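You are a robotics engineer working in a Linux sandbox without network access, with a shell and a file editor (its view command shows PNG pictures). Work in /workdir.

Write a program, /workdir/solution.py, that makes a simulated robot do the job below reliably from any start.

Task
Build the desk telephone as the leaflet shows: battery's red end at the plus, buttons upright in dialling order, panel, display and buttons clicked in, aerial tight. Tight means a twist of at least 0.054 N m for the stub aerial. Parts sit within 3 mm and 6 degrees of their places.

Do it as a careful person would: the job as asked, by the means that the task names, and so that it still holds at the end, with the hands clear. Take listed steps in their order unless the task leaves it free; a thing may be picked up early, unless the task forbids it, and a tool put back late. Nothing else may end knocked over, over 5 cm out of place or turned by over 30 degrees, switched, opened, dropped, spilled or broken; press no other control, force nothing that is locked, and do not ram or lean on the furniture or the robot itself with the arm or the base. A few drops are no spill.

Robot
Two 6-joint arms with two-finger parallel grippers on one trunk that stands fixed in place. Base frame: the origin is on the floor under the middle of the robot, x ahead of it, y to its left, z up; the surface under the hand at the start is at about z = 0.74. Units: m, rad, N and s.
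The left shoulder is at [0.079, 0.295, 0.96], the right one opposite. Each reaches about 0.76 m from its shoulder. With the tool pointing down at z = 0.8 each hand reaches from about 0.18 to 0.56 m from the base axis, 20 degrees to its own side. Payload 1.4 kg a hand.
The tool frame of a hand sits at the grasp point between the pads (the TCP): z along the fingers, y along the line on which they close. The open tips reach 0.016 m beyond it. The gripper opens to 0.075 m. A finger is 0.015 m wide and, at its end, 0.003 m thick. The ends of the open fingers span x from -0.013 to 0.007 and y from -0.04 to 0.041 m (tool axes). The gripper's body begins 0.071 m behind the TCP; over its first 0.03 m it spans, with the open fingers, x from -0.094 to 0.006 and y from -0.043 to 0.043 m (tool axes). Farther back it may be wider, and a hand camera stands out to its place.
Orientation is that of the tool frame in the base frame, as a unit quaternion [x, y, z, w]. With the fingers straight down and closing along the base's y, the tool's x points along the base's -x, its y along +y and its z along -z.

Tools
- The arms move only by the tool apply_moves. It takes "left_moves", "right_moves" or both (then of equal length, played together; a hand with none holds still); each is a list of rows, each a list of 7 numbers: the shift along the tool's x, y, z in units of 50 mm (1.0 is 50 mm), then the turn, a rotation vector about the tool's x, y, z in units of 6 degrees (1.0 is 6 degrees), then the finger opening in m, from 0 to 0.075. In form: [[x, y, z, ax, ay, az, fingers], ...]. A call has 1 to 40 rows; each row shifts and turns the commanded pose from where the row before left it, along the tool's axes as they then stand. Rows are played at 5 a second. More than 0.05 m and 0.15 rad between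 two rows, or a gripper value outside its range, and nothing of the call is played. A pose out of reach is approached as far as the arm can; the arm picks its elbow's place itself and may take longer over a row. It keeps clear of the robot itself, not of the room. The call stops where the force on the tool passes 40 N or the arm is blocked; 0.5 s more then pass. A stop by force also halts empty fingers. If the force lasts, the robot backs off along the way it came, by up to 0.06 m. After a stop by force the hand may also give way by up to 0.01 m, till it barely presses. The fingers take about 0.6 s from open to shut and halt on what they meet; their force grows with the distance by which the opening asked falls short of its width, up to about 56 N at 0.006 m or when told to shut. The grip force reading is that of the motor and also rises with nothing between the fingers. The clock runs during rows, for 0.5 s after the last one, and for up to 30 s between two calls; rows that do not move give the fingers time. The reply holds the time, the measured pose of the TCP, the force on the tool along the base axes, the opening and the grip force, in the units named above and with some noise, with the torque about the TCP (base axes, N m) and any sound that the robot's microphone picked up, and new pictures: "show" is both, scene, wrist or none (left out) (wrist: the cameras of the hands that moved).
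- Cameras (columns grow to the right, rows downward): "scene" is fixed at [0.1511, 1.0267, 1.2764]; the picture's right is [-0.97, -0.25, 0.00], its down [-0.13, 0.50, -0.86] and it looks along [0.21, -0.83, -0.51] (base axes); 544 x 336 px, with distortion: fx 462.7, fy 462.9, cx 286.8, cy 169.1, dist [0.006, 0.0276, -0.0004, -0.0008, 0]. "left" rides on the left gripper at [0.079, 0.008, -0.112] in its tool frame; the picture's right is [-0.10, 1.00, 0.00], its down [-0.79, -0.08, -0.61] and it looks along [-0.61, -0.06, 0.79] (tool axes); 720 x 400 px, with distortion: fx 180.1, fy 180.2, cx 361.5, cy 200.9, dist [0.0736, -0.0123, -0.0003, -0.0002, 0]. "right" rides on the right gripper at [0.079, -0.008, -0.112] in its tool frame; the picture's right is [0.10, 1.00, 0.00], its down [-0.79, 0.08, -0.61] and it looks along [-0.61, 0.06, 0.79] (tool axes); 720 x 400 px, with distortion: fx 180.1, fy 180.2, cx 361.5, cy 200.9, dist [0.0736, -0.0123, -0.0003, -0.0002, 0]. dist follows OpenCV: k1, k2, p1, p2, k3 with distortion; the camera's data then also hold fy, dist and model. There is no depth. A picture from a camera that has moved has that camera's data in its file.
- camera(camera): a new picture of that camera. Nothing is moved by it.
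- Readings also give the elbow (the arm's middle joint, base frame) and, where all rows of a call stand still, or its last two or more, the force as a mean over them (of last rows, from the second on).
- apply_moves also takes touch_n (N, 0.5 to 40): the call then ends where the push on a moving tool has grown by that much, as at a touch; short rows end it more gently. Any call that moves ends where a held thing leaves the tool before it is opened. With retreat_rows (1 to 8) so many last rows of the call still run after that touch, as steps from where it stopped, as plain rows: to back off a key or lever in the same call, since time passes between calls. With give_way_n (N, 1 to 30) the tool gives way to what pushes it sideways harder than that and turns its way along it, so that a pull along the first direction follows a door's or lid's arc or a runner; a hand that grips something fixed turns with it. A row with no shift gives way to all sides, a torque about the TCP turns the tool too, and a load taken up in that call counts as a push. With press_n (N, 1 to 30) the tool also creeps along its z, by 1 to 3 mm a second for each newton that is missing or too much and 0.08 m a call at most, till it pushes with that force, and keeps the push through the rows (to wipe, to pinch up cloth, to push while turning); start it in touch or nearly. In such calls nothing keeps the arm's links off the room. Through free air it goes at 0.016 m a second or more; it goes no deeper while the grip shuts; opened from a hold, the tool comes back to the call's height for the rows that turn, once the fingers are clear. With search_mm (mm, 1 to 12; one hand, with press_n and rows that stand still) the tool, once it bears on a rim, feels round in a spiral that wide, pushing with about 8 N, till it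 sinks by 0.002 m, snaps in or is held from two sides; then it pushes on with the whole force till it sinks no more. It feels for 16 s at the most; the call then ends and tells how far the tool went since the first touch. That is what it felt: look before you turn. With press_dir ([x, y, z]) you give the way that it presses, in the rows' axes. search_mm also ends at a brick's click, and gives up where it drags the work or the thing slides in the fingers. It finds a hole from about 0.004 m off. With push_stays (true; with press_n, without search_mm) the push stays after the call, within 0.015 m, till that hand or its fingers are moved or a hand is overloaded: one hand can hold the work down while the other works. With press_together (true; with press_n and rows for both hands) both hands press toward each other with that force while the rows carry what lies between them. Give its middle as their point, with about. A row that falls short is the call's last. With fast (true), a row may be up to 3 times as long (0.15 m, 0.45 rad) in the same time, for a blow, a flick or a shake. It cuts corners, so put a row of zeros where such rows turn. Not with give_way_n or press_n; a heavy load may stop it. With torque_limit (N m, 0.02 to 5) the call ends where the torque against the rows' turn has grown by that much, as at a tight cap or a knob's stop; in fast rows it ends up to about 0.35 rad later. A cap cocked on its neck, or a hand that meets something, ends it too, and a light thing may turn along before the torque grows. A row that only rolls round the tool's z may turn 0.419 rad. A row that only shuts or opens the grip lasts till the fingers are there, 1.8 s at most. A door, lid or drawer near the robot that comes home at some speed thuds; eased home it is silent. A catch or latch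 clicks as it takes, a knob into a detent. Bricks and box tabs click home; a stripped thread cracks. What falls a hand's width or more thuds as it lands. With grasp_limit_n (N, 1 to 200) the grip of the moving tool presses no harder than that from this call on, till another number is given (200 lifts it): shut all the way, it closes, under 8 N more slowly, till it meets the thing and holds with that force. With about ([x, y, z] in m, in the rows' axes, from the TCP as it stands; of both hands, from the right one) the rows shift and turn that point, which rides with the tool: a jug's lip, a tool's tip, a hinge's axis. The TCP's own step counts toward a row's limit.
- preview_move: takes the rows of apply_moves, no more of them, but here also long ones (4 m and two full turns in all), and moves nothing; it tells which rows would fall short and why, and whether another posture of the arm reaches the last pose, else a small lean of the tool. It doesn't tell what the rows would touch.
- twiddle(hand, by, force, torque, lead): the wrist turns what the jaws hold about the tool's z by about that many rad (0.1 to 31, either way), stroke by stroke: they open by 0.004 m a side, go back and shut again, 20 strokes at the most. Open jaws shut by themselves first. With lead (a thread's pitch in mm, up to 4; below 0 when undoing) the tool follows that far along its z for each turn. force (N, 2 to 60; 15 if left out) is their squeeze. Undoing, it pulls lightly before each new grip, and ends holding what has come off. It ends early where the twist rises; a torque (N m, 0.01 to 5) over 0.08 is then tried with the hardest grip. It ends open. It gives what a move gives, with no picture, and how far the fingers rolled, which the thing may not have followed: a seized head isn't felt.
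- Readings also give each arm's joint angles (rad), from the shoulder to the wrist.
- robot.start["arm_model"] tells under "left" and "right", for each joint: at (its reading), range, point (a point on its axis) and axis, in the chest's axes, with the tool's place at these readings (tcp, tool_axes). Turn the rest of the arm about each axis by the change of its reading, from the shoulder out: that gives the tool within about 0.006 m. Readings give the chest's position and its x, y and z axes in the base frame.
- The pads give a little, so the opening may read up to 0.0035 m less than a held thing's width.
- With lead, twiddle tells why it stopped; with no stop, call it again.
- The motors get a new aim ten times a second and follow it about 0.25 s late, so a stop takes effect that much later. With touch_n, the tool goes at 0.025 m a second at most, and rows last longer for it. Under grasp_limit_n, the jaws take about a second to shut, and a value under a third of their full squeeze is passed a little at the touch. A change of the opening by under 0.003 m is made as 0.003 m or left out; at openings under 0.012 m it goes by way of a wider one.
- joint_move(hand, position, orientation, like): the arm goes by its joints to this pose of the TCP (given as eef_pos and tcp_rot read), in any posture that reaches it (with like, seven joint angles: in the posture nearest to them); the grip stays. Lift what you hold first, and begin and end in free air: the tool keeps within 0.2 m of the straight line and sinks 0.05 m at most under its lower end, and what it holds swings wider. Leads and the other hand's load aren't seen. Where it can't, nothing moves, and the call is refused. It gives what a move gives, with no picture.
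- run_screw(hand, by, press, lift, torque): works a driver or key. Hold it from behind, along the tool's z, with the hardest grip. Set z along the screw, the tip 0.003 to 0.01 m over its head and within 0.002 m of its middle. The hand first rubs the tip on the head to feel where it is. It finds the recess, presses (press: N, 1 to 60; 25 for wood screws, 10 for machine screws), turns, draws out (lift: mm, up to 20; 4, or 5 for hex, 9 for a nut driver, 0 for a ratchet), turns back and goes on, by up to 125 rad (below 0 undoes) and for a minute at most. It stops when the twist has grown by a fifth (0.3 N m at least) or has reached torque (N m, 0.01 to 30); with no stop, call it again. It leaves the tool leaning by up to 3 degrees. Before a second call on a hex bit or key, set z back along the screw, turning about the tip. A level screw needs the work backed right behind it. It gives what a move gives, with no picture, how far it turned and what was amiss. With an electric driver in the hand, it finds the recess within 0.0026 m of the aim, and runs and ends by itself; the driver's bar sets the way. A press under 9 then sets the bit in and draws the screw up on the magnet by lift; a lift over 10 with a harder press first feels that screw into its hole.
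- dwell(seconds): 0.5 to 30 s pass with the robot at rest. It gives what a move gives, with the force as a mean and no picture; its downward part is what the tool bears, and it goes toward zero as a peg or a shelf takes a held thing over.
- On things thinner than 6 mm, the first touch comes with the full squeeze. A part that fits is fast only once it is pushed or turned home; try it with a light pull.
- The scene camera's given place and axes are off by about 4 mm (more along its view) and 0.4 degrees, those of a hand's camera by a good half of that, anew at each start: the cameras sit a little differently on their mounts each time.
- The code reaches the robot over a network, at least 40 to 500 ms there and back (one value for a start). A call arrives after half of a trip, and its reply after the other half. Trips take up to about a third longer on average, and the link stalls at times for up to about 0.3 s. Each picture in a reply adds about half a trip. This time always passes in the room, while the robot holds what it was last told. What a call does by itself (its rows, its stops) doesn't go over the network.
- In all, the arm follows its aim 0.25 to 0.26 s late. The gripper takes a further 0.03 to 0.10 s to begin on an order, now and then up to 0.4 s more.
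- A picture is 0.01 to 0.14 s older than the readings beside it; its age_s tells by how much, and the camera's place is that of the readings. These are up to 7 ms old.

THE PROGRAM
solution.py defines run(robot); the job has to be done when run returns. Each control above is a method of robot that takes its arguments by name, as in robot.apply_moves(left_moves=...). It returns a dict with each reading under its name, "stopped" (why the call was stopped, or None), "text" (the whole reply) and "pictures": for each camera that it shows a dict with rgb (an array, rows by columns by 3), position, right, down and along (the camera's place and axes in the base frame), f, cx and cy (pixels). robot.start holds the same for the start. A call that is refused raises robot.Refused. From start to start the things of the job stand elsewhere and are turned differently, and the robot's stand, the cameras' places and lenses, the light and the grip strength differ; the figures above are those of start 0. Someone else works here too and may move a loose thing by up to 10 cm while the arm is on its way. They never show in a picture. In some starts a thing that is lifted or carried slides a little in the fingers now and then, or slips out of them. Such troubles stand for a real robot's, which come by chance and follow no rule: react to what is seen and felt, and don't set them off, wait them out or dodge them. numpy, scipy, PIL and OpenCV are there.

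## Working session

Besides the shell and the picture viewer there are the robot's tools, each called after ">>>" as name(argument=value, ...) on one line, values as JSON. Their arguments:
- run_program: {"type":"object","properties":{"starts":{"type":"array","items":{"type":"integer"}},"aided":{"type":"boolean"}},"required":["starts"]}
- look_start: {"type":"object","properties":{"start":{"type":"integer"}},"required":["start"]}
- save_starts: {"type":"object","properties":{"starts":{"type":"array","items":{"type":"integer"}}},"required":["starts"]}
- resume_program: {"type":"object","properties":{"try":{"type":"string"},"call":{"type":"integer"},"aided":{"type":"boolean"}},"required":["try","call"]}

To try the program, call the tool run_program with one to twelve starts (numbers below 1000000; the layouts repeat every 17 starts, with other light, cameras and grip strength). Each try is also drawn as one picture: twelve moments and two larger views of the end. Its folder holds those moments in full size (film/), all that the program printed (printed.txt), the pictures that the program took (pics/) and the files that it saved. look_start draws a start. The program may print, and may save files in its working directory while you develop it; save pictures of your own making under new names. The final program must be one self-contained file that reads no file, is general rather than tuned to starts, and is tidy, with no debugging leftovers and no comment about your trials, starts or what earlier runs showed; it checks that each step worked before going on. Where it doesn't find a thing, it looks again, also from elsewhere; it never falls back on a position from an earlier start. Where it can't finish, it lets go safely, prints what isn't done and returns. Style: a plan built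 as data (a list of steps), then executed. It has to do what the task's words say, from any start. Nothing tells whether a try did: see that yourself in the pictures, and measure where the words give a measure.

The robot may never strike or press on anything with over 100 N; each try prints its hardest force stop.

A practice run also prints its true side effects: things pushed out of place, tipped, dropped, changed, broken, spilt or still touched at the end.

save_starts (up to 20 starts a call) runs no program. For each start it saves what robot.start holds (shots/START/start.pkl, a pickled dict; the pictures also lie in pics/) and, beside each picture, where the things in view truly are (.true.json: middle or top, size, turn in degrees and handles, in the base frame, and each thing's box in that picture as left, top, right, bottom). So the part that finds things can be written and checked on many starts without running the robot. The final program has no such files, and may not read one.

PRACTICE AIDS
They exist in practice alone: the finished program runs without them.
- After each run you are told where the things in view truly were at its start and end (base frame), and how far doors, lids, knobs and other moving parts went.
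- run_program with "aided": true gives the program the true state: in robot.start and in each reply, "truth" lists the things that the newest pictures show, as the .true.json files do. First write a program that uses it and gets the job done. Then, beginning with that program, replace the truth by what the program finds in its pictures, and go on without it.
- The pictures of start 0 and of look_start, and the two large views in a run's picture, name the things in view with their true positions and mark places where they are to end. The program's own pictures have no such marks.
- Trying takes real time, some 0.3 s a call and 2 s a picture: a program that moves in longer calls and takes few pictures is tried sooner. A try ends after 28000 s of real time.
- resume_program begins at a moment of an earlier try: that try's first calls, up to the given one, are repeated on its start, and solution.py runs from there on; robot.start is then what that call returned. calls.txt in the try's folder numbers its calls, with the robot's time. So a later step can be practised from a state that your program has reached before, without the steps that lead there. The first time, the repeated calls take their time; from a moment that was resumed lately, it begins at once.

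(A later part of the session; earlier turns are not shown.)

```bash
cd /workdir; cat src/j_world.py src/l_route.py
```

```text
# ---------------------------------------------------------------- what is where

BORNE_OUT = 0.38  # the share of a thing's edges that a picture shows at the least where the thing truly is


def blueness(view):
    return view.blue * 300


def laid_flat(shape, T):
    """T set down on the mat, on the side that is nearest to being the lowest."""
    axis = np.argmax(abs(T[2, :3]))
    upward = T[:3, axis] * np.sign(T[2, axis])
    if shape is AERIAL.shape and axis < 2:
        upward = unit(UP - T[2, 2] * T[:3, 2]) - np.tan(2.5 * DEG) * T[:3, 2]
    turn = rotation(unit(np.cross(upward, UP)) * angle_between(upward, UP) * DEG) @ T[:3, :3]
    middle = apply(T, shape.middle)
    return pose(np.r_[(middle - turn @ shape.middle)[:2], MAT_TOP - (shape.hull @ turn[2]).min()], turn)


class World:
    """The mat, the parts and the arms, all in a frame that is tied to the mat."""

    def __init__(self, robot):
        self.robot = robot
        self.arms = {side: Arm(robot, side) for side in ("left", "right")}
        self.parts = all_parts()
        self.phone = self.parts["base"]
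        self.mat = Body(MAT, shift(0.48, 0.03, MAT_TOP))
        self.fixtures = []

    def find_mat(self, arm, picture):
        """Finds the mat in a hand's picture from high above."""
        view = View(picture)
        view.blocked = gripper_mask(view, view.read @ inverse(arm.mount), arm.width)
        self.mat.T = shift(*-overlap(view, self.mat, spread([120, 120, 1], 0.1))[:2]) @ self.mat.T
        for _ in range(2):
            self.mat.T = shift(*(view.read - self.locate(arm, picture, learn=False).T)[:2, 3]) @ self.mat.T

    def find_fingers(self, arm, views):
        """Learns how the hand's camera sits on the gripper, from pictures of the open fingers."""
        fingers = Body(gripper(round(OPEN / MM)), np.eye(4), spread(3, 0.25))
        adjust([view.from_hand(arm.given) for view in views], [fingers], (6, 4, 3, 2, 1.5, 1))
        change = arm.mount @ inverse(arm.given) @ fingers.T
        arm.mount = inverse(fingers.T) @ arm.given
        arm.calibration.move_tool(change)

    def lying(self, but=()):
        """The parts that are known to lie on the table."""
        held = [arm.held for arm in self.arms.values()]
        return [part for part in self.parts.values()
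                if part.T is not None and not part.fitted and part not in held and part not in but]

    def other(self, arm):
        return self.arms["left" if arm.side == "right" else "right"]

    def missing(self):
        return [part for part in self.parts.values() if part.T is None]

    def relief(self, arm, but=()):
        """What stands in an arm's way while the other one is at rest, and wherever a lost part may be."""
        columns = [apply(RESTS[self.other(arm).side], hand_points(75)[1] * 1.3) + UP] if arm else []
        for part in self.missing():
            if part.last_seen is not None:
                outline = circle(*part.last_seen[:2], 0.11 + part.shape.radius)
                columns.append(np.c_[outline, np.full(len(outline), MAT_TOP + max(0.02, part.shape.high[2]))])
        return Relief(self.mat, self.lying(but) + self.fixtures, columns)

    def locate(self, arm, picture, learn=True):
        """Works out from the mat and the parts where a hand's picture was taken, and lets the arm learn from that."""
        view = View(picture)
        view.arm, view.picture = arm, picture
        read = view.read @ inverse(arm.given)
        tool, doubt = arm.calibration.truth(read)
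        expected = view.T = tool @ arm.mount
        A = lever(tool, view.T)
        view.blocked = gripper_mask(view, tool, arm.width)
        view.blockers = self.lying() + ([Body(arm.held.shape, tool @ arm.hold)] if arm.held else [])
        view.doubt = 4 * A @ doubt @ A.T + spread(2, 0.3)
        if np.trace(doubt[3:, 3:]) > (0.5 * DEG) ** 2:
            view.T = nudge(view.T, overlap(view, self.mat, view.doubt / 2))
        adjust([view], [self.mat], (4, 3, 2), blueness, {view: expected})
        adjust([view], [self.mat], (2, 1.5, 1, 1), believed={view: expected})
        view.mat_tone = self.mat_tone(view)
        phone = self.sight_parts(view, expected)
        fitted = view.T
        if learn:
            information = np.linalg.inv(view.sure) - np.linalg.inv(view.doubt)
            unbiased = nudge(view.T, np.linalg.solve(information + np.linalg.inv(spread(100, 20)),
                                                     np.linalg.solve(view.doubt, gap(view.T, expected))))
            arm.calibration.learn(read, unbiased @ inverse(arm.mount), A.T @ information @ A)
            view.T = arm.calibration.truth(read)[0] @ arm.mount
        if phone:
            self.phone.T, self.phone.leeway = view.T @ inverse(fitted) @ phone.T, phone.sure
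        view.doubt = None
        return view

    def locate_anew(self, views):
        """Locates earlier pictures once more, from the beginning and with the parts that are now known."""
        for arm in self.arms.values():
            arm.calibration = Calibration(arm.chain)
        return [self.locate(view.arm, view.picture) for view in views]

    def mat_tone(self, view):
        """The colour that the mat has in a picture."""
        points = apply(self.mat.T, grid(np.arange(-0.16, 0.17, 0.01), np.arange(-0.42, 0.43, 0.01), [0]))
        points = points[view.shows(points)]
        points = points[np.argsort(np.linalg.norm(points - view.T[:3, 3], axis=1))[:1200]][None]
        if not points.size:
            raise Trouble("the mat is not in sight")
        blue = view.sample(points, view.blue)[0]
        return np.median(view.sample(points, view.tones)[0, blue >= 0.6 * np.percentile(blue, 90)], axis=0)

    def sight_parts(self, view, expected):
        """Fits a picture to the mat and the parts nearby at once, and notes in `view.support` how well it bears out
        those that it shows. Returns the phone as seen, or None if that doesn't show."""
        marks = {part: Body(part.shape, part.T, part.leeway) for part in self.lying()
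                 if np.linalg.norm(part.middle - view.T[:3, 3]) < 0.27 + part.shape.radius}
        trial, phone = copy.copy(view), marks.get(self.phone)
        trial.blockers = [marks.get(body, body) for body in view.blockers]
        if phone:
            planar = np.diag([1.0, 1, 0, 0, 0, 1])
            phone.T = laid_flat(phone.shape, phone.T)
            phone.doubt = planar @ phone.doubt @ planar + spread(0.3, [0.15, 0.15, 0.1])
        believed = {trial: expected, **{body: body.T for body in marks.values()}}
        shifts = grid(np.arange(-3, 4), np.arange(-8, 9), [0], [0], [0], [0]) * MM
        scores = -(shifts @ np.linalg.inv(view.sure + spread(1.5, 5)) * shifts).sum(1)
        scores += sum(agreement([trial], body, shifts, 8)[0] for body in marks.values() if body is not phone)
        trial.T = nudge(trial.T, -shifts[scores.argmax()])
        if phone:
            change, gain, amount = snap([trial], phone, 7)
            A = lever(view.T, phone.T)
            likely = change @ np.linalg.solve(phone.doubt + A @ view.sure @ A.T, change) < 12
            if amount > 60 and gain > 0.03 and (likely or gain * amount > 25):
                phone.T = nudge(phone.T, change)
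                phone.doubt = phone.doubt + spread([5, 5, 0], [0, 0, 3]) * (not likely)
        supports, amounts = adjust([trial], [*marks.values(), self.mat], (2, 2, 1.5, 1, 1), believed=believed)
        view.support = {part: support for part, support, amount in zip(marks, supports, amounts)
                        if amount > (60 if part is self.phone else 16)}
        note('      seen mat %.2f' % supports[-1], (shifts[scores.argmax()][:2] / MM), 'cam', mmdeg(gap(trial.T, expected)), ' '.join('%s:%d' % (p.name.split()[-1][:4], 100 * v) for p, v in view.support.items()), phone and mmdeg(gap(phone.T, believed[phone]))[[0, 1, 5]])  #D
        view.T, view.sure = trial.T, trial.sure
        return phone if view.support.get(self.phone, 0) > BORNE_OUT else None

    def look(self, arm, learn=True):
        """Takes and locates a picture, reads the buttons in it and notes which parts it does not bear out."""
        view = self.locate(arm, self.robot.camera(camera=arm.side)["pictures"][arm.side], learn)
        arm.read = view.read @ inverse(arm.given)
        for part, support in view.support.items():
            part.misses = 0 if support > BORNE_OUT else part.misses + 1
            if part.kind is BUTTON and support > BORNE_OUT and part.margins[1] < 3 * CERTAIN:
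                read_button(view, part)
        return view

    def resting(self, shape, T):
        """The ways in which a shape may rest about T: on the mat, aslant on its edge or beside it. Also returns by how
        much (mm) their heights are in doubt."""
        T = laid_flat(shape, T)
        middle = apply(T, shape.middle) - self.mat.T[:3, 3]
        beyond = abs(middle[:2]) - MAT.high[:2]
        outward = np.eye(3)[beyond.argmax()] * np.sign(middle)
        reaches = (apply(T, shape.hull) - self.mat.T[:3, 3]) @ outward - MAT.high[beyond.argmax()]
        if beyond.max() < -0.008 or reaches.max() < 0.003:
            return [T], 0.4
        edge = self.mat.T[:3, 3] + middle * [1, 1, 0] - outward * beyond.max()
        slant = np.cross(UP, outward) * np.arcsin(min(0.5, MAT_THICKNESS / reaches.max()))
        aslant = pose(edge, rotation(slant)) @ shift(*-edge) @ T
        aslant = shift(*(apply(T, shape.middle) - apply(aslant, shape.middle))[:2]) @ aslant
        ways = (T, beyond.max() < 0.004), (aslant, reaches.min() < 0), (shift(z=-MAT_THICKNESS) @ T, reaches.min() > -0.004)
        return [way for way, possible in ways if possible], 2.0

    def refit(self, part, views, reach=6):
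        """Fits a lying part to the pictures, near where it is believed. Returns how well they bear it out."""
        ways, give = self.resting(part.shape, part.T)
        radius, fits = part.shape.radius / MM, []
        for T in ways:
            part.T = shift(z=part.raised) @ T
            part.T = nudge(part.T, snap(views, part, reach + 3 * (give > 1))[0])
            A = lever(pose(part.middle), part.T)
            part.doubt = A @ spread([4, 4, give], [60 * give / radius, 60 * give / radius, 200 / radius]) @ A.T
            fits.append((adjust(views, [part], (2, 2, 1.5, 1, 1))[0][0], part.T))
        (support, part.T), part.doubt = max(fits, key=lambda fit: fit[0]), None
        part.trust(1)
        return support

    def fit_held(self, arm, view, doubt=None):
        """Fits the held part to a picture, given how it may lie off about the pinch. Returns the hold and its support."""
        own = view.from_hand(arm.mount)
        own.blockers = [Body(gripper(round(arm.width / MM)), np.eye(4))]
        pinch = lever(shift(z=TIP / 2), arm.hold)
        body = Body(arm.held.shape, arm.hold, None if doubt is None else pinch @ doubt @ pinch.T)
        support = adjust([own], [body], (1,) if doubt is None else (3, 2, 1.5, 1, 1))[0][0]
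        return body.T, support

    def watch_held(self, arm, view):
        """Keeps the known hold unless the picture shows that the part has slid or pivoted between the jaws."""
        before = self.fit_held(arm, view)[1]
        downward = np.r_[arm.T[2, :3] * [1, 0, 1], 0, 0, 0] * 2 * MM
        hold, after = self.fit_held(arm, view, spread([0.5, 0.3, 0.5], [0.4, 2, 0.4]) + np.outer(downward, downward))
        note('      held %.2f -> %.2f' % (before, after), mmdeg(gap(hold, arm.hold)))  #D
        if after < 0.75 * arm.clearness:
            known, own = arm.hold, view.from_hand(arm.mount)
            own.blockers = [Body(gripper(round(arm.width / MM)), np.eye(4))]
            slides, options = grid(range(-10, 11), [0], range(-6, 13), [0], [0], [0]) * MM, []
            for pitch in range(-30, 31, 5):
                body = Body(arm.held.shape, shift(z=TIP / 2) @ spin("y", pitch) @ shift(z=-TIP / 2) @ known)
                scores, amount = agreement([own], body, slides, 12)
                options.append((scores.max() / amount, nudge(body.T, slides[scores.argmax()])))
            for _, arm.hold in sorted(options, key=lambda option: -option[0])[:3]:
                other, support = self.fit_held(arm, view, spread([1.5, 0.3, 1.5], [0.4, 3, 0.4]))
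                hold, after = (other, support) if support > after + 0.1 else (hold, after)
            arm.hold = known
            note('      wide %.2f' % after, mmdeg(gap(hold, arm.hold)))  #D
        if after > before + 0.1:
            arm.hold = hold
        if max(before, after) < min(0.3, 0.5 * arm.clearness):
            raise Trouble(f"the {arm.held.name} is no longer seen in the fingers")

    def travel(self, arm, goal):
        """Takes the hand, with what it holds, over everything else to a pose in free air."""
        relief, start, routes = self.relief(arm), arm.T, []
        outward = unit((start[:3, 3] + goal[:3, 3] - 2 * arm.chain.points[0]) * [1, 1, 0])
        load = apply(arm.hold, arm.held.shape.points[::4]) if arm.held else None
        lowest = min(start[2, 3], goal[2, 3])
        for inward, rise in sorted(itertools.product((0, 0.03, 0.08), (0, 0.015, 0.03, 0.05, 0.08, 0.12, 0.17)), key=sum):
            corners = np.array([start, *(shift(*-inward * outward[:2], max(0, lowest + rise - T[2, 3])) @ T
                                         for T in (start, goal)), goal])
            q, room = arm.calibration.postures(corners)
            if room[1:].min() < -0.1 or inward and corners[1:3, 0, 3].min() < 0.24:
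                continue
            legs = [np.linspace(a, b, 2 + int(abs(b - a).max() / 0.04)) for a, b in zip(q, q[1:])]
            tools = arm.calibration.model(legs[1], False)
            free = relief.clearance(arm, tools, legs[1], max(arm.opening, arm.width), False).min()
            if arm.held:
                free = min(free, relief.over("coarse", tools, load).min())
            routes.append((max(free, -0.2), legs))
            if free > 0.012:
                break
        if not routes:
            raise Trouble(f"the {arm.side} arm can't get there")
        aims = []
        for leg in max(routes, key=lambda route: route[0])[1]:
            if abs(leg[-1] - leg[0]).max() > 0.003:
                aims += spaced(arm.chain.forward(leg)) + [arm.chain.forward(leg[-1])]
        arm.command(aims + [arm.calibration.reading(goal)])


def spaced(poses):
    """Some of a close sequence of poses, the last among them, about a row apart."""
    lengths = np.cumsum([0] + [max(np.linalg.norm(step[:3]) / 0.04, np.linalg.norm(step[3:]) / 0.12)
                               for step in map(gap, poses[1:], poses)])
    marks = np.linspace(0, lengths[-1], 2 + int(lengths[-1]))[1:]
    index = np.clip(np.searchsorted(lengths, marks), 1, len(poses) - 1)
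    return [nudge(poses[k], gap(poses[k], poses[k - 1]) * (mark - lengths[k]) / (lengths[k] - lengths[k - 1]))
            for mark, k in zip(marks, index)]


# ---------------------------------------------------------------- choosing grips, and places to grip anew

HOVER = 0.03
Hop = collections.namedtuple("Hop", "cost arm start grip end release")


class Stuck(Trouble):
    """No grip will do for a part as things lie."""


def effort(world, arm, relief, kind, poses, spare, seated=False):
    """For each pose of a part and each of its grips, what it costs the arm to hold it so (inf where it can't).

    The fingers are taken to stand `spare` (m) wider than the part.
    """
    tools = poses[:, None] @ kind.tools
    lean = np.degrees(np.arccos(np.clip(-tools[..., 2, 2], -1, 1)))
    steepest = 60 if kind is AERIAL and not seated else 46 if not seated else 2 if kind is AERIAL else 32
    costs = np.full(lean.shape, np.inf)
    for width in np.unique(kind.widths):
        index = np.nonzero((lean < steepest) & (abs(tools[..., 2, 1]) < 0.4) & (kind.widths == width))
        q, room = arm.calibration.postures(tools[index])
        index, q, room = tuple(i[room > 0.02] for i in index), q[room > 0.02], room[room > 0.02]
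        if len(q):
            room = np.minimum(room, arm.calibration.postures(shift(z=HOVER) @ tools[index])[1])
            free = relief.clearance(arm, tools[index], q, min(OPEN, width + spare))
            cost = ((1.0 if seated else 0.4) * (lean[index] / 40) ** 2 + 8 * np.maximum(0, 0.25 - room) ** 2
                    + 0.3 * np.maximum(0, 1 - free / 0.004) + kind.costs[index[1]])
            costs[index] = np.where((room > 0.0) & (free > (-0.001 if seated else 0.0005)), cost, np.inf)
    return costs


def free_places(world, relief, part):
    """Poses on the mat where the part can be set down: as it lies now, or on a side that is nearer to upright."""
    shape = part.shape
    now = laid_flat(shape, part.T)
    sides = [laid_flat(shape, T) for T in (np.eye(4), spin("x", 90), spin("x", -90))]
    sides = [now] * int(now[2, 2] < 0.5) + sides[:3 if now[2, 2] < -0.5 else 1]
    step, turn = (0.025, 20) if part.kind in (BUTTON, AERIAL, SPEAKER) else (0.015, 15)
    spots = grid(np.arange(-0.15, 0.1, step), np.arange(-0.405, 0.41, step)) + world.mat.T[:2, 3]
    turns = np.array([spin("z", yaw) for yaw in range(0, 360, turn)])
    poses = (np.array([shift(x, y, MAT_TOP) for x, y in spots])[:, None] @ turns).reshape(-1, 4, 4)
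    places = []
    for side in sides:
        side = shift(*-apply(side, shape.middle)[:2]) @ side
        outline = apply(side, grid(*(np.linspace(a, b, 2 + int((b - a) / 0.02)) for a, b in zip(shape.low, shape.high))))
        outline = np.unique(np.round(outline * [1, 1, 0], 4), axis=0)
        borne = outline * (0.4 if part.kind in (BOARD, DISPLAY) else 1.0)
        corners = borne @ poses[:, :3, :3].transpose(0, 2, 1) + poses[:, None, :3, 3] - world.mat.T[:3, 3]
        on_mat = (abs(corners[..., :2]) < MAT.high[:2] + (0.006 if part is world.phone else -0.008)).all((1, 2))
        places.append(poses[on_mat & (relief.over("coarse", poses, outline) > -MM)] @ shift(z=-MAT_TOP) @ side)
    return np.concatenate(places)


def toppling(kind, costs):
    """Setting-down costs, given that a part may be let go leaning a little. Also returns the grips to pose by."""
    options = costs[:, kind.neighbours] + kind.tilts / 40
    return options.min(2), kind.neighbours[np.arange(costs.shape[1]), options.argmin(2)]


def first_hop(world, part, goal, seated=True):
    """The first of the fewest and easiest carries that bring a part to a goal.

    `start` and `end` are the part's poses before and after the carry. `release` is None if that ends at
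    the goal, else the grip whose tool pose is used to set the part down.
    """
    kind, arms = part.kind, list(world.arms.values())
    reliefs = [world.relief(arm, but=[part]) for arm in arms]
    starts, goals = part.T @ kind.twins, goal @ kind.twins

    def table(poses, spare, seated=False):
        return np.array([effort(world, arm, relief, kind, poses, spare, seated) for arm, relief in zip(arms, reliefs)])

    picking, ending = table(starts, 0.012), table(goals, 0.007, seated)
    holding, ends, releases = ending.min(1), goals[ending.argmin(1)], np.full(ending.shape[::2], -1)
    if (picking.min(1) + holding).min() > 1.8:
        places = free_places(world, world.relief(None, but=[part]), part)
        spots = places[:, :2, 3]
        detour = np.linalg.norm(spots - part.T[:2, 3], axis=1) + np.linalg.norm(spots - goal[:2, 3], axis=1)
        crowded = reliefs[0].maps["links"][reliefs[0].cells(places[:, :3, 3])] > MAT_TOP + MM
        taking = table(places, 0.012)
        setting, posed = map(np.array, zip(*(toppling(kind, costs) for costs in taking)))
        for _ in range(3):
            onward = (taking + holding[:, None]).min((0, 2))
            if len(kind.twins) > 2:
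                spot = np.unique(spots.round(3), axis=0, return_inverse=True)[1]
                onward = minimum(onward, spot, spot)
            total = setting + (onward + 1.0 + detour + 0.15 * crowded)[:, None]
            best, better = total.argmin(1), total.min(1) < holding
            holding = np.minimum(holding, total.min(1))
            ends[better] = places[best[better]]
            releases[better] = np.take_along_axis(posed, best[:, None], 1)[:, 0][better]
    total = picking + holding[:, None]
    a, twin, grip = np.unravel_index(total.argmin(), total.shape)
    if not np.isfinite(total.min()):
        raise Stuck(f"no way is open to move the {part.name}")
    return Hop(total.min(), arms[a], starts[twin], grip, ends[a, grip], releases[a, grip] if releases[a, grip] >= 0 else None)


def bench_place(world):
    """The place for the base where the hands get at all the seats most easily, or None if it is best left alone."""
    phone, arms = world.phone, list(world.arms.values())
    bare = Relief(world.mat, [])
    places = np.concatenate([[phone.T], free_places(world, world.relief(None, but=[phone]), phone)])
    costs = np.zeros(len(places))
    for name in ("aerial", "speaker", "battery", "board", "panel", "display", "handset",
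                 "button 1", "button call", "button *", "button #"):
        part, open_ = world.parts[name], np.isfinite(costs)
        weight = 3 if part.kind is BUTTON else 1
        seats = places[open_] @ part.seat
        twins = part.kind.twins[::max(1, len(part.kind.twins) // 8)]
        costs[open_] += weight * np.min([effort(world, arm, bare, part.kind, seats @ twin, 0.007, True).min(1)
                                         for arm in arms for twin in twins], axis=0)
    note('bench', len(places), 'now %.2f' % costs[0], 'best', np.sort(costs)[:3])  #D
    costs[1:] += 0.7 + np.linalg.norm(places[1:, :2, 3] - phone.T[:2, 3], axis=1)
    order = np.argsort(costs)
    firsts = np.unique([round(yaw_of(T)) for T in places[order]], return_index=True)[1]
    best, board = (np.inf, 0), world.parts["board"]
    for k in order[np.sort(firsts)][:10]:
        if costs[k] >= best[0]:
            break
        try:
            cost = costs[k] + (first_hop(world, phone, places[k], False).cost if k else 0)
            phone.T = places[k]
            best = min(best, (cost + first_hop(world, board, phone.T @ board.seat).cost, k))
            note('   choice', k, places[k][:2, 3], round(yaw_of(places[k])), round(costs[k], 2), round(cost, 2), best)  #D
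        except Stuck:
            continue
        finally:
            phone.T = places[0]
    k = best[1] if np.isfinite(best[0]) else order[0]
    return places[k] if k else None
```

```bash
cd /workdir; cat src/g_parts.py src/m_look.py; cat dev/harness.py dev/mk.sh
```

```text
# ---------------------------------------------------------------- the parts (mm; origin at the bottom's middle)

MAT_TOP, MAT_THICKNESS = 0.746, 0.006
KEYS = {name: (-50 + 32 * column, 14 - 27 * row)
        for row, names in enumerate([["1", "2", "3", "call"], "456", "789", "*0#"])
        for column, name in enumerate(names)}


def mat_shape():
    shape = Shape(8.0)
    shape.box(-174.6, 174.6, -429.8, 429.8, -6, 0, edges=False)
    shape.loop(rectangle(0, 0, 349.2, 859.6), 0, (0, 1), (1, 0), ROUND, 0.5)
    shape.loop(rectangle(0, 0, 349.2, 859.6), -6, (0, -1), (1, 0), ROUND, 0.2)
    shape.loop(rectangle(0, 0, 336.2, 846.6), 0, (0, 1), (0, 1), LINE)
    return shape.done()


def base_shape():
    shape = Shape()
    shape.loop(rectangle(0, 0, 190, 180), 24, (0, 1), (1, 0))
    shape.loop(rectangle(0, 0, 190, 180), 0, (1, 0), (1, 0), weight=0.1)
    for x, y in rectangle(0, 0, 190, 180):
        shape.edge((x, y, 0), (x, y, 24), (x, 0, 0), (0, y, 0))
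    shape.loop(rectangle(29, 0, 125.5, 173.5), 24, (0, 1), (-1, 0))
    shape.loop(rectangle(29, 0, 125.5, 173.5), 5, (0, 1), (-1, 0), HOLLOW, 0.5)
    shape.ring(29, 0, 125.5, 173.5, 3.2, 0, 24)
    shape.box(-95, 95, -90, 90, 0, 5, edges=False)
    shape.box(-95, -34, -90, 90, 0, 16, edges=False)
    shape.box(-95, -34, -33.8, 33.8, 0, 24, edges=False)
    for y in (-59, 59):
        shape.pocket(-66, y, 45.4, 45.4, 24, 2.5)
        shape.loop(rectangle(-66, y, 45.4, 45.4), 16, (0, 1), (-1, 0), HOLLOW, 0.5)
        shape.ring(-66, y, 45.4, 45.4, 3, 0, 21.5)
        shape.ring(-66, y, 50.4, 50.4, 3.7, 0, 24)
    shape.mark(rectangle(2, -42, 52, 38), 9)
    shape.loop(rectangle(2, -42, 47, 33), 7.9, (-1, 1), (-1, 1))
    shape.mark(rectangle(58, -42, 44, 44), 9)
    shape.mark(circle(58, -42, 19.4, 32), 9)
    for x, y in itertools.product((-13, 71), (23, 65)):
        shape.lathe(x, y, [(4, 5), (4, 9)], foot=0)
    for x in (-14, 72):
        shape.lathe(x, 44, [(2, 5), (2, 14), (0.8, 16)], sides=12, foot=0)
    return shape.done()


def panel_shape():
    shape = Shape()
    shape.loop(rectangle(0, 0, 132, 180), 14, (0, 1), (1, 0))
    shape.loop(rectangle(0, 0, 132, 180), 4.4, (1, 0), (1, 0), weight=0.3)
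    shape.box(-62, 62, -86, 86, 0, 4.4, edges=False)
    shape.box(-66, 66, -90, 90, 4.4, 7, edges=False)
    for x, y in KEYS.values():
        shape.pocket(x, y, 20.6, 14.6, 14, 1.2)
        shape.loop(rectangle(x, y, 20.6, 14.6), 7, (0, 1), (-1, 0), HOLLOW, 0.5)
    for y0, y1 in ((-90, -74.3), (-59.7, -47.3), (-32.7, -20.3), (-5.7, 6.7), (21.3, 90)):
        shape.box(-66, 66, y0, y1, 7, 13, edges=False)
    for x0, x1, y1 in ((-66, -60.3, 22), (-39.7, -28.3, 22), (-7.7, 3.7, 22), (24.3, 35.7, 22), (56.3, 66, 22),
                       (35, 57, 6.7)):
        shape.box(x0, x1, -90, y1, 7, 13, edges=False)
    shape.loop(rectangle(-14, 60, 88, 40), 24, (0, 1), (1, 0))
    shape.loop(rectangle(-14, 60, 88, 40), 14, (0, 1), (1, 0), HOLLOW, 0.5)
    shape.pocket(-14, 60, 80.7, 32.7, 24, 1.3)
    shape.loop(rectangle(-14, 60, 80.7, 32.7), 14, (0, 1), (-1, 0), HOLLOW, 0.5)
    shape.ring(-14, 60, 80.7, 32.7, 3.6, 13, 22.9)
    shape.lathe(50, 74, [(3, 13), (3, 20), (2, 21)], sides=12, foot=0)
    return shape.done()


def battery_shape():
    shape = Shape(2.0)
    shape.box(-23, 23, -16, 16, 0, 12, foot=0.3)
    shape.edge((8.3, -16, 12), (8.3, 16, 12), UP, UP)
    return shape.done()


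def speaker_shape():
    shape = Shape(2.0)
    shape.lathe(0, 0, [(18, 0), (18, 3.7)], sides=24, foot=0.5)
    shape.lathe(0, 0, [(11, 3.7), (11, 14)], sides=20, foot=0.1)
    return shape.done()


def board_shape():
    shape = Shape()
    shape.box(-50, 50, -28, 28, 0, 1.6, foot=0.3)
    shape.box(-17, 17, -14, 14, 1.6, 10.6, foot=0.1)
    for x in (-43, 43):
        shape.mark(circle(x, 0, 2.7, 8), 1.6, 0.7)
    return shape.done()


def display_shape():
    shape = Shape()
    shape.box(-40, 40, -16, 16, 0, 18, foot=0.3)
    shape.mark(rectangle(0, 3.8, 72.7, 20.3), 18)
    shape.mark(rectangle(0, -10.3, 31.7, 3.3), 18)
    return shape.done()


def button_shape():
    shape = Shape(1.5)
    shape.box(-10, 10, -7, 7, 0, 17)
    return shape.done()


def aerial_shape():
    shape = Shape(2.0)
    shape.lathe(0, 0, [(9.2, 0), (9.2, 14)], sides=20)
    shape.lathe(0, 0, [(7.1, 14), (6.5, 67)], sides=20, foot=0)
    return shape.done()


def handset_shape():
    shape = Shape()
    for y in (-59, 59):
        shape.rounded(-22.1, 22.1, y - 22.1, y + 22.1, 0, 27, 4.9, foot=0.3)
    shape.rounded(-19, 19, -76.2, 76.2, 19.6, 36, 5.9)
    return shape.done()


def rails_shape():
    shape = Shape()
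    shape.box(-50, 50, -28, 28, -8, 0)
    return shape.done()


def spot_shape():
    shape = Shape()
    shape.box(-1, 1, -1, 1, -1, 0)
    return shape.done()


def seat(x, y, z):
    return shift(x * MM, y * MM, z * MM)


def grips(tip, closing, width, pitches, cost=0.0, back=0.0, floor=-99.0):
    """Ways to hold a part, each as (the tool's pose in the part's frame, the width between the fingers, a cost).

    The fingertips lie round the point `tip`, drawn `back` along the fingers and kept above `floor`, and close along
    the part's axis `closing`. At pitch 0 they come from above; a greater pitch leans the hand toward its camera.
    """
    down = {"x": spin("z", 90), "y": spin("z", 0), "z": spin("x", 90)}[closing] @ spin("y", 180)
    return [(seat(*tip[:2], max(tip[2], floor + 6.4 * abs(np.sin(pitch * DEG)))) @ down @ spin("z", flip)
             @ spin("y", -pitch) @ shift(z=-TIP - back * MM), width * MM, cost) for flip in (0, 180) for pitch in pitches]


class Kind:
    """What parts of one sort have in common.

    `paint` lists patches (middle and size, in mm) with their tint, and `sides` the ways they may lie, each with the
    height where their outline is crispest. Turned about their upright by one of the `twins` (degrees), they are as
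    before. They may be let go on the mat while they still lean by `slack` degrees.
    """

    def __init__(self, shape, ways, paint=(), sides=(), twins=(0,), slack=0):
        self.shape, self.sides = shape, sides
        ways = [way for way in ways if shape.distance(apply(way[0], hand_points(75)[1])).min() > 0.008]
        self.tools, self.widths, self.costs = map(np.array, zip(*ways))
        self.twins = np.array([spin("z", degrees) for degrees in twins])
        self.paint = [((middle + grid(*[(-0.5, 0, 0.5)] * 3) * size) * MM, tint) for middle, size, tint in paint]
        tips = self.tools @ shift(z=TIP)
        between = np.linalg.inv(tips)[:, None] @ tips
        tilts = np.degrees(np.arccos(np.clip(between[..., 2, 2], -1, 1)))
        tilts[(between[..., 1, 1] < 0.999) | (abs(between[..., :3, 3]).max(-1) > 0.002) | (tilts > slack + 1)] = np.inf
        self.neighbours, self.tilts = np.argsort(tilts)[:, :5], np.sort(tilts)[:, :5]


LEANS, ALL_ROUND, UPRIGHT = range(-30, 41, 10), range(-180, 180, 10), np.eye(4)
MAT = mat_shape()
BASE = Kind(base_shape(), grips((-64.4, 0, 12), "x", 61.3, LEANS, 0.3) + grips((93.4, 0, 10), "x", 3.3, LEANS, 0.2)
            + grips((0, 88.4, 10), "y", 3.3, LEANS) + grips((0, -88.4, 11), "y", 3.3, LEANS),
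            [((0, 0, 15), (160, 150, 0), PALE)], [(UPRIGHT, 24)])
PANEL = Kind(panel_shape(), grips((-8, 60, 16.5), "y", 40, LEANS, floor=15)
             + grips((28.2, 60, 16.5), "x", 3.6, LEANS, 0.5, floor=15),
             [((0, 0, 14), (110, 160, 0), DARK)], [(UPRIGHT, 14)])
BATTERY = Kind(battery_shape(), grips((0, 0, 6.5), "y", 32, LEANS) + grips((0, 0, 6.5), "x", 46, LEANS, 0.1),
               [((-7, 0, 12), (26, 25, 0), GREEN), ((16, 0, 12), (8, 24, 0), RED)], [(UPRIGHT, 12)], slack=10)
SPEAKER = Kind(speaker_shape(), grips((0, 0, 7), "y", 22, LEANS, floor=5),
               [((0, 0, 14), (10, 10, 0), OTHER), ((0, 0, 4), (22, 22, 0), OTHER)], [(UPRIGHT, 3)], range(0, 360, 15), 10)
BOARD = Kind(board_shape(), grips((0, 0, 4.5), "y", 28, LEANS, floor=2.8)
             + grips((0, 0, 4.5), "x", 34, LEANS, 0.05, floor=2.8),
             [((side * 35, 0, 1.6), (20, 44, 0), GREEN) for side in (-1, 1)], [(shift(z=0.008), 9), (UPRIGHT, 3)],
             slack=10)
DISPLAY = Kind(display_shape(), grips((0, 0, 11.5), "y", 32, LEANS),
               [((0, 4, 18), (60, 12, 0), PALE)] + [((side * 28, -11, 18), (14, 4, 0), DARK) for side in (-1, 1)],
               [(UPRIGHT, 17)], slack=10)
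BUTTON = Kind(button_shape(), grips((0, 0, 8.5), "x", 20, ALL_ROUND, 0.0, 1.5)
              + grips((0, 0, 8.5), "y", 14, ALL_ROUND, 0.05, 1.5) + grips((0, 0, 8.5), "z", 17, ALL_ROUND, 0.1, 1.5),
              [((0, 0, 8.5), (16, 10, 13), BRIGHT)], [(UPRIGHT, 17), (spin("x", 90), 14), (spin("y", 90), 20)], slack=20)
AERIAL = Kind(aerial_shape(), grips((0, 0, 35), "x", 13.6, [0]) + grips((0, 0, 38), "x", 13.6, [-55, -45, 45, 55])
              + grips((0, 0, 32), "x", 13.8, [-125, -110, -90, -70, 70, 90, 110, 125], 0.0, -3.0),
              [((0, 0, 34), (6, 6, 58), DARK)], [(spin("x", 92.5), 9), (UPRIGHT, 9)], range(0, 360, 15))
HANDSET = Kind(handset_shape(), grips((0, 0, 21), "x", 38, LEANS) + grips((0, -25, 21), "x", 38, LEANS, 0.3)
               + grips((0, 25, 21), "x", 38, LEANS, 0.3), [((0, 0, 36), (24, 140, 0), PALE)], [(UPRIGHT, 29)], (0, 180))
CASED = Kind(BASE.shape.joined(PANEL.shape, seat(29, 0, 19.8)), grips((-91.8, 59, 18), "x", 6.3, [0]),
             [((-64, 0, 24), (50, 160, 0), PALE), ((29, 0, 34), (120, 160, 0), DARK)], [(UPRIGHT, 29)])
SPOT = Kind(spot_shape(), grips((0, 0, 0), "y", 0, LEANS, floor=0), twins=range(0, 180, 15))


class Part(Body):
    """A part with its `seat` in the base's frame, which it enters `depth` (mm) before it is home."""

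    def __init__(self, name, kind, place=None, depth=0, clicks=False):
        super().__init__(kind.shape, None)
        self.name, self.kind, self.seat, self.depth, self.clicks = name, kind, place, depth * MM, clicks
        self.fitted, self.raised, self.leeway = False, 0.0, None
        self.misses, self.last_seen = 0, None
        self.evidence, self.margins = np.zeros((len(KEYS), 4)), (0, 0)

    def lose(self, near):
        """Forgets where the part is and how it lies, but for a point that it should be near."""
        self.T, self.last_seen, self.misses = None, near, 0
        self.evidence, self.margins = 0 * self.evidence, (0, 0)

    def trust(self, within):
        """Lets the part count as a landmark that lies `within` so many mm of where it is believed."""
        A = lever(pose(self.middle), self.T)
        self.leeway = A @ spread(within, within * MM / max(self.shape.radius, 0.03) / DEG) @ A.T


def all_parts():
    parts = [Part("base", BASE), Part("speaker", SPEAKER, seat(58, -42, 5), 4),
             Part("battery", BATTERY, seat(2, -42, 5), 4), Part("board", BOARD, seat(29, 44, 9), 7),
             Part("panel", PANEL, seat(29, 0, 19.8), 4.4, True), Part("display", DISPLAY, seat(15, 60, 33.8), 10, True),
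             Part("aerial", AERIAL, seat(79, 74, 33.8), 7), Part("handset", HANDSET, seat(-66, 0, 16), 8)]
    parts += [Part("button " + key, BUTTON, seat(29 + x, y, 26.8), 7, True) for key, (x, y) in KEYS.items()]
    return {part.name: part for part in parts}


# ---------------------------------------------------------------- looking round, and looking for what has gone astray

# For the right hand, and mirrored for the left: from the mat's middle ahead and sideways (m), height, yaw, pitch
SURVEY = [(-0.06, -0.26, 0.89, 0, -10), (0.0, -0.34, 0.86, -60, 0), (0.03, -0.30, 0.85, 10, 20),
          (-0.03, -0.29, 0.85, 85, -10), (-0.09, -0.16, 0.85, -60, -15), (0.02, -0.12, 0.85, 25, 10),
          (-0.06, -0.06, 0.86, 75, -5)]
OUTLOOKS = np.array([spin("z", yaw) @ spin("y", 180 - pitch) for yaw in range(0, 360, 30) for pitch in (0, 25, 45)])
LARGE_TO_SMALL = BASE, CASED, PANEL, HANDSET, BOARD, DISPLAY, BATTERY, SPEAKER, AERIAL, BUTTON


def clear_way(world, arm):
    """Sends the other arm to its rest."""
    other = world.other(arm)
    if np.linalg.norm(other.T[:3, 3] - RESTS[other.side][:3, 3]) > 0.04:
        world.travel(other, RESTS[other.side])


def viewpoint(world, arm, ahead, sideways, height, yaw, pitch):
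    """The tool's pose for a look at the mat, drawn toward the shoulder as far as the reach demands."""
    wanted = flat_pose(*(world.mat.T[:2, 3] + [ahead, sideways]), height, yaw) @ spin("y", 180 - pitch)
    homeward = np.r_[0.33, arm.chain.points[0, 1], height] - wanted[:3, 3]
    poses = np.array([shift(*share * homeward) @ wanted for share in np.linspace(0, 1, 21)])
    q, room = arm.calibration.postures(poses)
    free = world.relief(arm).clearance(arm, poses, q, OPEN, False)
    return poses[np.argmax((room > 0.1) & (free > 0.02))]


def look_round(world, arm):
    """Pictures of an arm's half of the mat from several viewpoints, with the fingers open."""
    clear_way(world, arm)
    arm.opening, mirror, views = OPEN, -1 if arm.side == "left" else 1, []
    for ahead, sideways, height, yaw, pitch in SURVEY:
        world.travel(arm, viewpoint(world, arm, ahead, sideways * mirror, height, yaw * mirror, pitch))
        views.append(world.look(arm))
    return views


def sharpness(arm, relief, cameras, points, normals):
    """How many pixels a millimetre of each spot's surface takes up for each pose of a hand's camera (0 if hidden)."""
    sights = cameras[:, None, :3, 3] - points
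    local = -sights @ cameras[:, :3, :3]
    depth = np.maximum(local[..., 2], 0.01)
    inside = (abs(local[..., 0]) < 1.45 * depth) & (abs(local[..., 1]) < 0.85 * depth)
    sharp = inside * np.maximum((unit(sights) * normals).sum(-1) - 0.2, 0) / 0.8 * 0.18 / depth
    index = np.nonzero(sharp > 0.3)
    hidden = gripper(round(OPEN / MM)).hides(arm.mount[:3, 3], apply(arm.mount, local[index]), 0.008)
    for way in (0.004, 0.012, 0.02, 0.03, 0.045) if relief else ():
        passed = (points + 0.004 * normals)[index[1]] + way * unit(sights[index])
        hidden |= passed[:, 2] - 0.003 * (1 - normals[index[1], 2]) < relief.maps["fine"][relief.cells(passed)]
    sharp[index] *= ~hidden
    return sharp * (sharp > 0.3)


def look_at(world, points, normals=UP, weights=1.0, before=(), enough=1.0):
    """A picture that shows spots well, the first of them for sure, and not from where those `before` were taken.

    Sharper than `enough` pixels a millimetre they need not be. Returns None if no hand can take one.
    """
    normals, choices = np.broadcast_to(normals, points.shape), []
    steps = np.arange(-4, 5) * 0.03
    eyes = grid(steps, steps, MAT_TOP + np.array([0.06, 0.08, 0.11, 0.145, 0.18, 0.23])) + points[0] * [1, 1, 0]
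    novelty = np.prod([np.ones(len(eyes))] + [ramp(np.linalg.norm(eyes - view.T[:3, 3], axis=1), 0.01, 0.07)
                                               for view in before], axis=0)
    for arm in world.arms.values():
        relief = world.relief(arm)
        cameras = np.tile(OUTLOOKS @ arm.mount, (len(eyes), 1, 1, 1))
        cameras[..., :3, 3] = eyes[:, None]
        cameras = cameras.reshape(-1, 4, 4)
        sharp = np.minimum(sharpness(arm, relief if normals[0, 2] < 0.5 else None, cameras, points, normals), enough)
        scores = (sharp ** 2 * weights).sum(1) * (sharp[:, 0] > 0.55 * min(1.0, enough)) * novelty.repeat(len(OUTLOOKS))
        tools = cameras[scores > 0] @ inverse(arm.mount)
        near = arm.chain.solve(tools)[1] > -0.1
        tools, scores = tools[near], scores[scores > 0][near]
        scores *= 1 - 0.3 * np.linalg.norm(tools[:, :3, 3] - arm.T[:3, 3], axis=1) - 0.1 * (1 + tools[:, 2, 2])
        for index in np.array_split(np.argsort(-scores), len(scores) // 600 + 1) if len(scores) else ():
            q, room = arm.calibration.postures(tools[index])
            fit = index[(room > 0.08) & (relief.clearance(arm, tools[index], q, OPEN, False) > 0.012)]
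            if len(fit):
                choices.append((scores[fit[0]], arm, tools[fit[0]]))
                break
    if not choices:
        return None
    _, arm, tool = max(choices, key=lambda choice: choice[0])
    clear_way(world, arm)
    arm.opening = OPEN
    world.travel(arm, tool)
    return world.look(arm)


def find_missing(world, finder):
    for kind in LARGE_TO_SMALL:
        parts = [part for part in world.missing() if part.kind is kind]
        if parts:
            finder.find(parts)


def search(world, views, middle=None, span=1.0):
    """Looks for the missing parts in some pictures, and in further ones of the likeliest places."""
    for closer in range(4):
        finder = Finder(world, views, middle, span)
        find_missing(world, finder)
        if not world.missing() or closer == 3:
            return
        for place, *_ in finder.candidates(world.missing()[0].kind, 1 + closer)[-2:]:
            view = look_at(world, np.r_[place, MAT_TOP + 0.01][None], before=views)
            views = views + [view] * bool(view)


def seek(world):
    """Finds the parts that have gone astray: round where they last were, and else all over the table."""
    for part in world.missing():
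        if part.T is None and part.last_seen is not None:
            print(f"Looking for the {part.name}.")
            spots = np.r_[[(0, 0, 0)], grid(*[(-0.09, -0.03, 0.03, 0.09)] * 2, [0])] + [*part.last_seen[:2], MAT_TOP]
            views, weights = [], np.ones(len(spots))
            for _ in range(3):
                view = look_at(world, spots, weights=weights, before=views, enough=0.8)
                if view:
                    views.append(view)
                    weights *= np.where(view.shows(spots) & ~view.hidden(spots), 0.4, 1)
            if views:
                search(world, views, part.last_seen, 0.13)
    if world.missing():
        search(world, [view for arm in world.arms.values() for view in look_round(world, arm)])
    if world.missing():
        raise Trouble("can't find the " + ", the ".join(part.name for part in world.missing()))


def account(world):
    """Makes sure of the parts that the latest pictures have not borne out."""
    for _ in range(6):
        for part in world.lying():
            if part.misses:
                near = part.middle
                view = look_at(world, near[None], enough=1.1 if part.shape.radius < 0.05 else 0.8)
                support = world.refit(part, [view]) * painted(part, [view]) ** 0.5 if view else 0.0
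                note(' check', part.name, '%.2f' % support, (part.middle - near) / MM)  #D
                part.misses = 0
                if support < 0.45:
                    part.lose(near)
        if not world.missing():
            return
        seek(world)


def study(world, name):
    """Reads the loose buttons till it is clear which one has that name and which way it lies, as far as they show."""
    views = collections.defaultdict(list)
    while True:
        name_buttons(world)
        doubtful = [part for part in world.lying() if part.kind is BUTTON and part.margins[1] < CERTAIN]
        if world.parts[name] not in doubtful:
            return
        faces = [(part, part.T @ flip) for part in doubtful for flip in FLIPS[:1 if part.margins[0] > CERTAIN else 3:2]]
        faces = [(part, T) for part, T in faces if T[2, 2] > -0.5]
        waiting = [(part, T) for part, T in faces if len(views[part, tuple(T[:3, 2].round())]) < 2]
        if not waiting:
            return
        part, top = max(waiting, key=lambda face: (face[0].name == name, face[0].margins[0]))
        tried, tops = views[part, tuple(top[:3, 2].round())], np.array([top] + [T for _, T in faces])
        view = look_at(world, tops[:, :3, 3] + 0.017 * tops[:, :3, 2], tops[:, :3, 2], np.r_[3, np.ones(len(faces))],
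                       tried, 1.4)
        note(' study', part.name, np.round(part.margins), len(doubtful), 'seen' if view else 'no view')  #D
        tried += [view] if view else [None, None]


def survey(world):
    """Finds the mat and every part on it, and learns how the arms and their cameras truly sit."""
    world.find_mat(world.arms["left"], world.robot.start["pictures"]["left"])
    views = []
    for arm in world.arms.values():
        views += look_round(world, arm)
        world.find_fingers(arm, views[-len(SURVEY):])
    find_missing(world, Finder(world, views))
    for part in world.lying():
        part.trust(5)
    views = world.locate_anew(views)
    for part in world.parts.values():
        part.lose(None)
    search(world, views)
    seek(world)
    board = world.parts["board"]
    if abs(wrap(yaw_of(board.T) + 90)) > 90:
        board.T = board.T @ spin("z", 180)
    world.fixtures = [Body(rails_shape(), board.T)] if board.raised else []
    for view in views:
        view.blockers = world.lying()
        for part in view.blockers:
            if part.kind is BUTTON:
                read_button(view, part)
import pickle, time, traceback
class Rec:
    "logs every call without its pixels"
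    now = None
    def __init__(s, robot): s.r, s.start, s.Refused, s.log, s.n = robot, robot.start, robot.Refused, [], 0; Rec.now = s
    def __getattr__(s, name):
        def call(**kw):
            r = getattr(s.r, name)(**kw); s.n += 1
            s.log.append((name, kw, {**r, 'pictures': {k: {a: b for a, b in p.items() if a != 'rgb'} for k, p in r.get('pictures', {}).items()}}))
            return r
        return call
np.set_printoptions(precision=2, suppress=True, linewidth=170)
NOTES = []
def note(*a): NOTES.append(' '.join(map(str, ('#%d' % Rec.now.n, *a))))
def mmdeg(d): return (np.asarray(d)/np.repeat([MM,DEG],3)).round(1)
def extra(r):
    return ' | '.join(l for l in r['text'].split('\n') if not re.match(r'(t:|left|right|chest|truth|picture)',l))[:400]
def run(robot):
    R = Rec(robot); t = time.process_time()
    try: main(R)
    except Exception: note(traceback.format_exc()); print(traceback.format_exc()[-300:])
    finally:
        print('calls', R.n, 'cpu %.0f' % (time.process_time()-t)); pickle.dump((robot.start, R.log), open('rec.pkl', 'wb')); open('notes.txt', 'w').write('\n'.join(NOTES) + '\n')
#!/bin/bash
# mk.sh [dev files]: development build;  mk.sh final: the clean one
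cd /workdir
if [ "$1" = final ]; then cat src/*.py | grep -v '#D$' > solution.py
else cat src/*.py > solution.py; printf '\n\nmain = run\n' >> solution.py; cat "$@" dev/harness.py >> solution.py; fi
python -m py_compile solution.py
```

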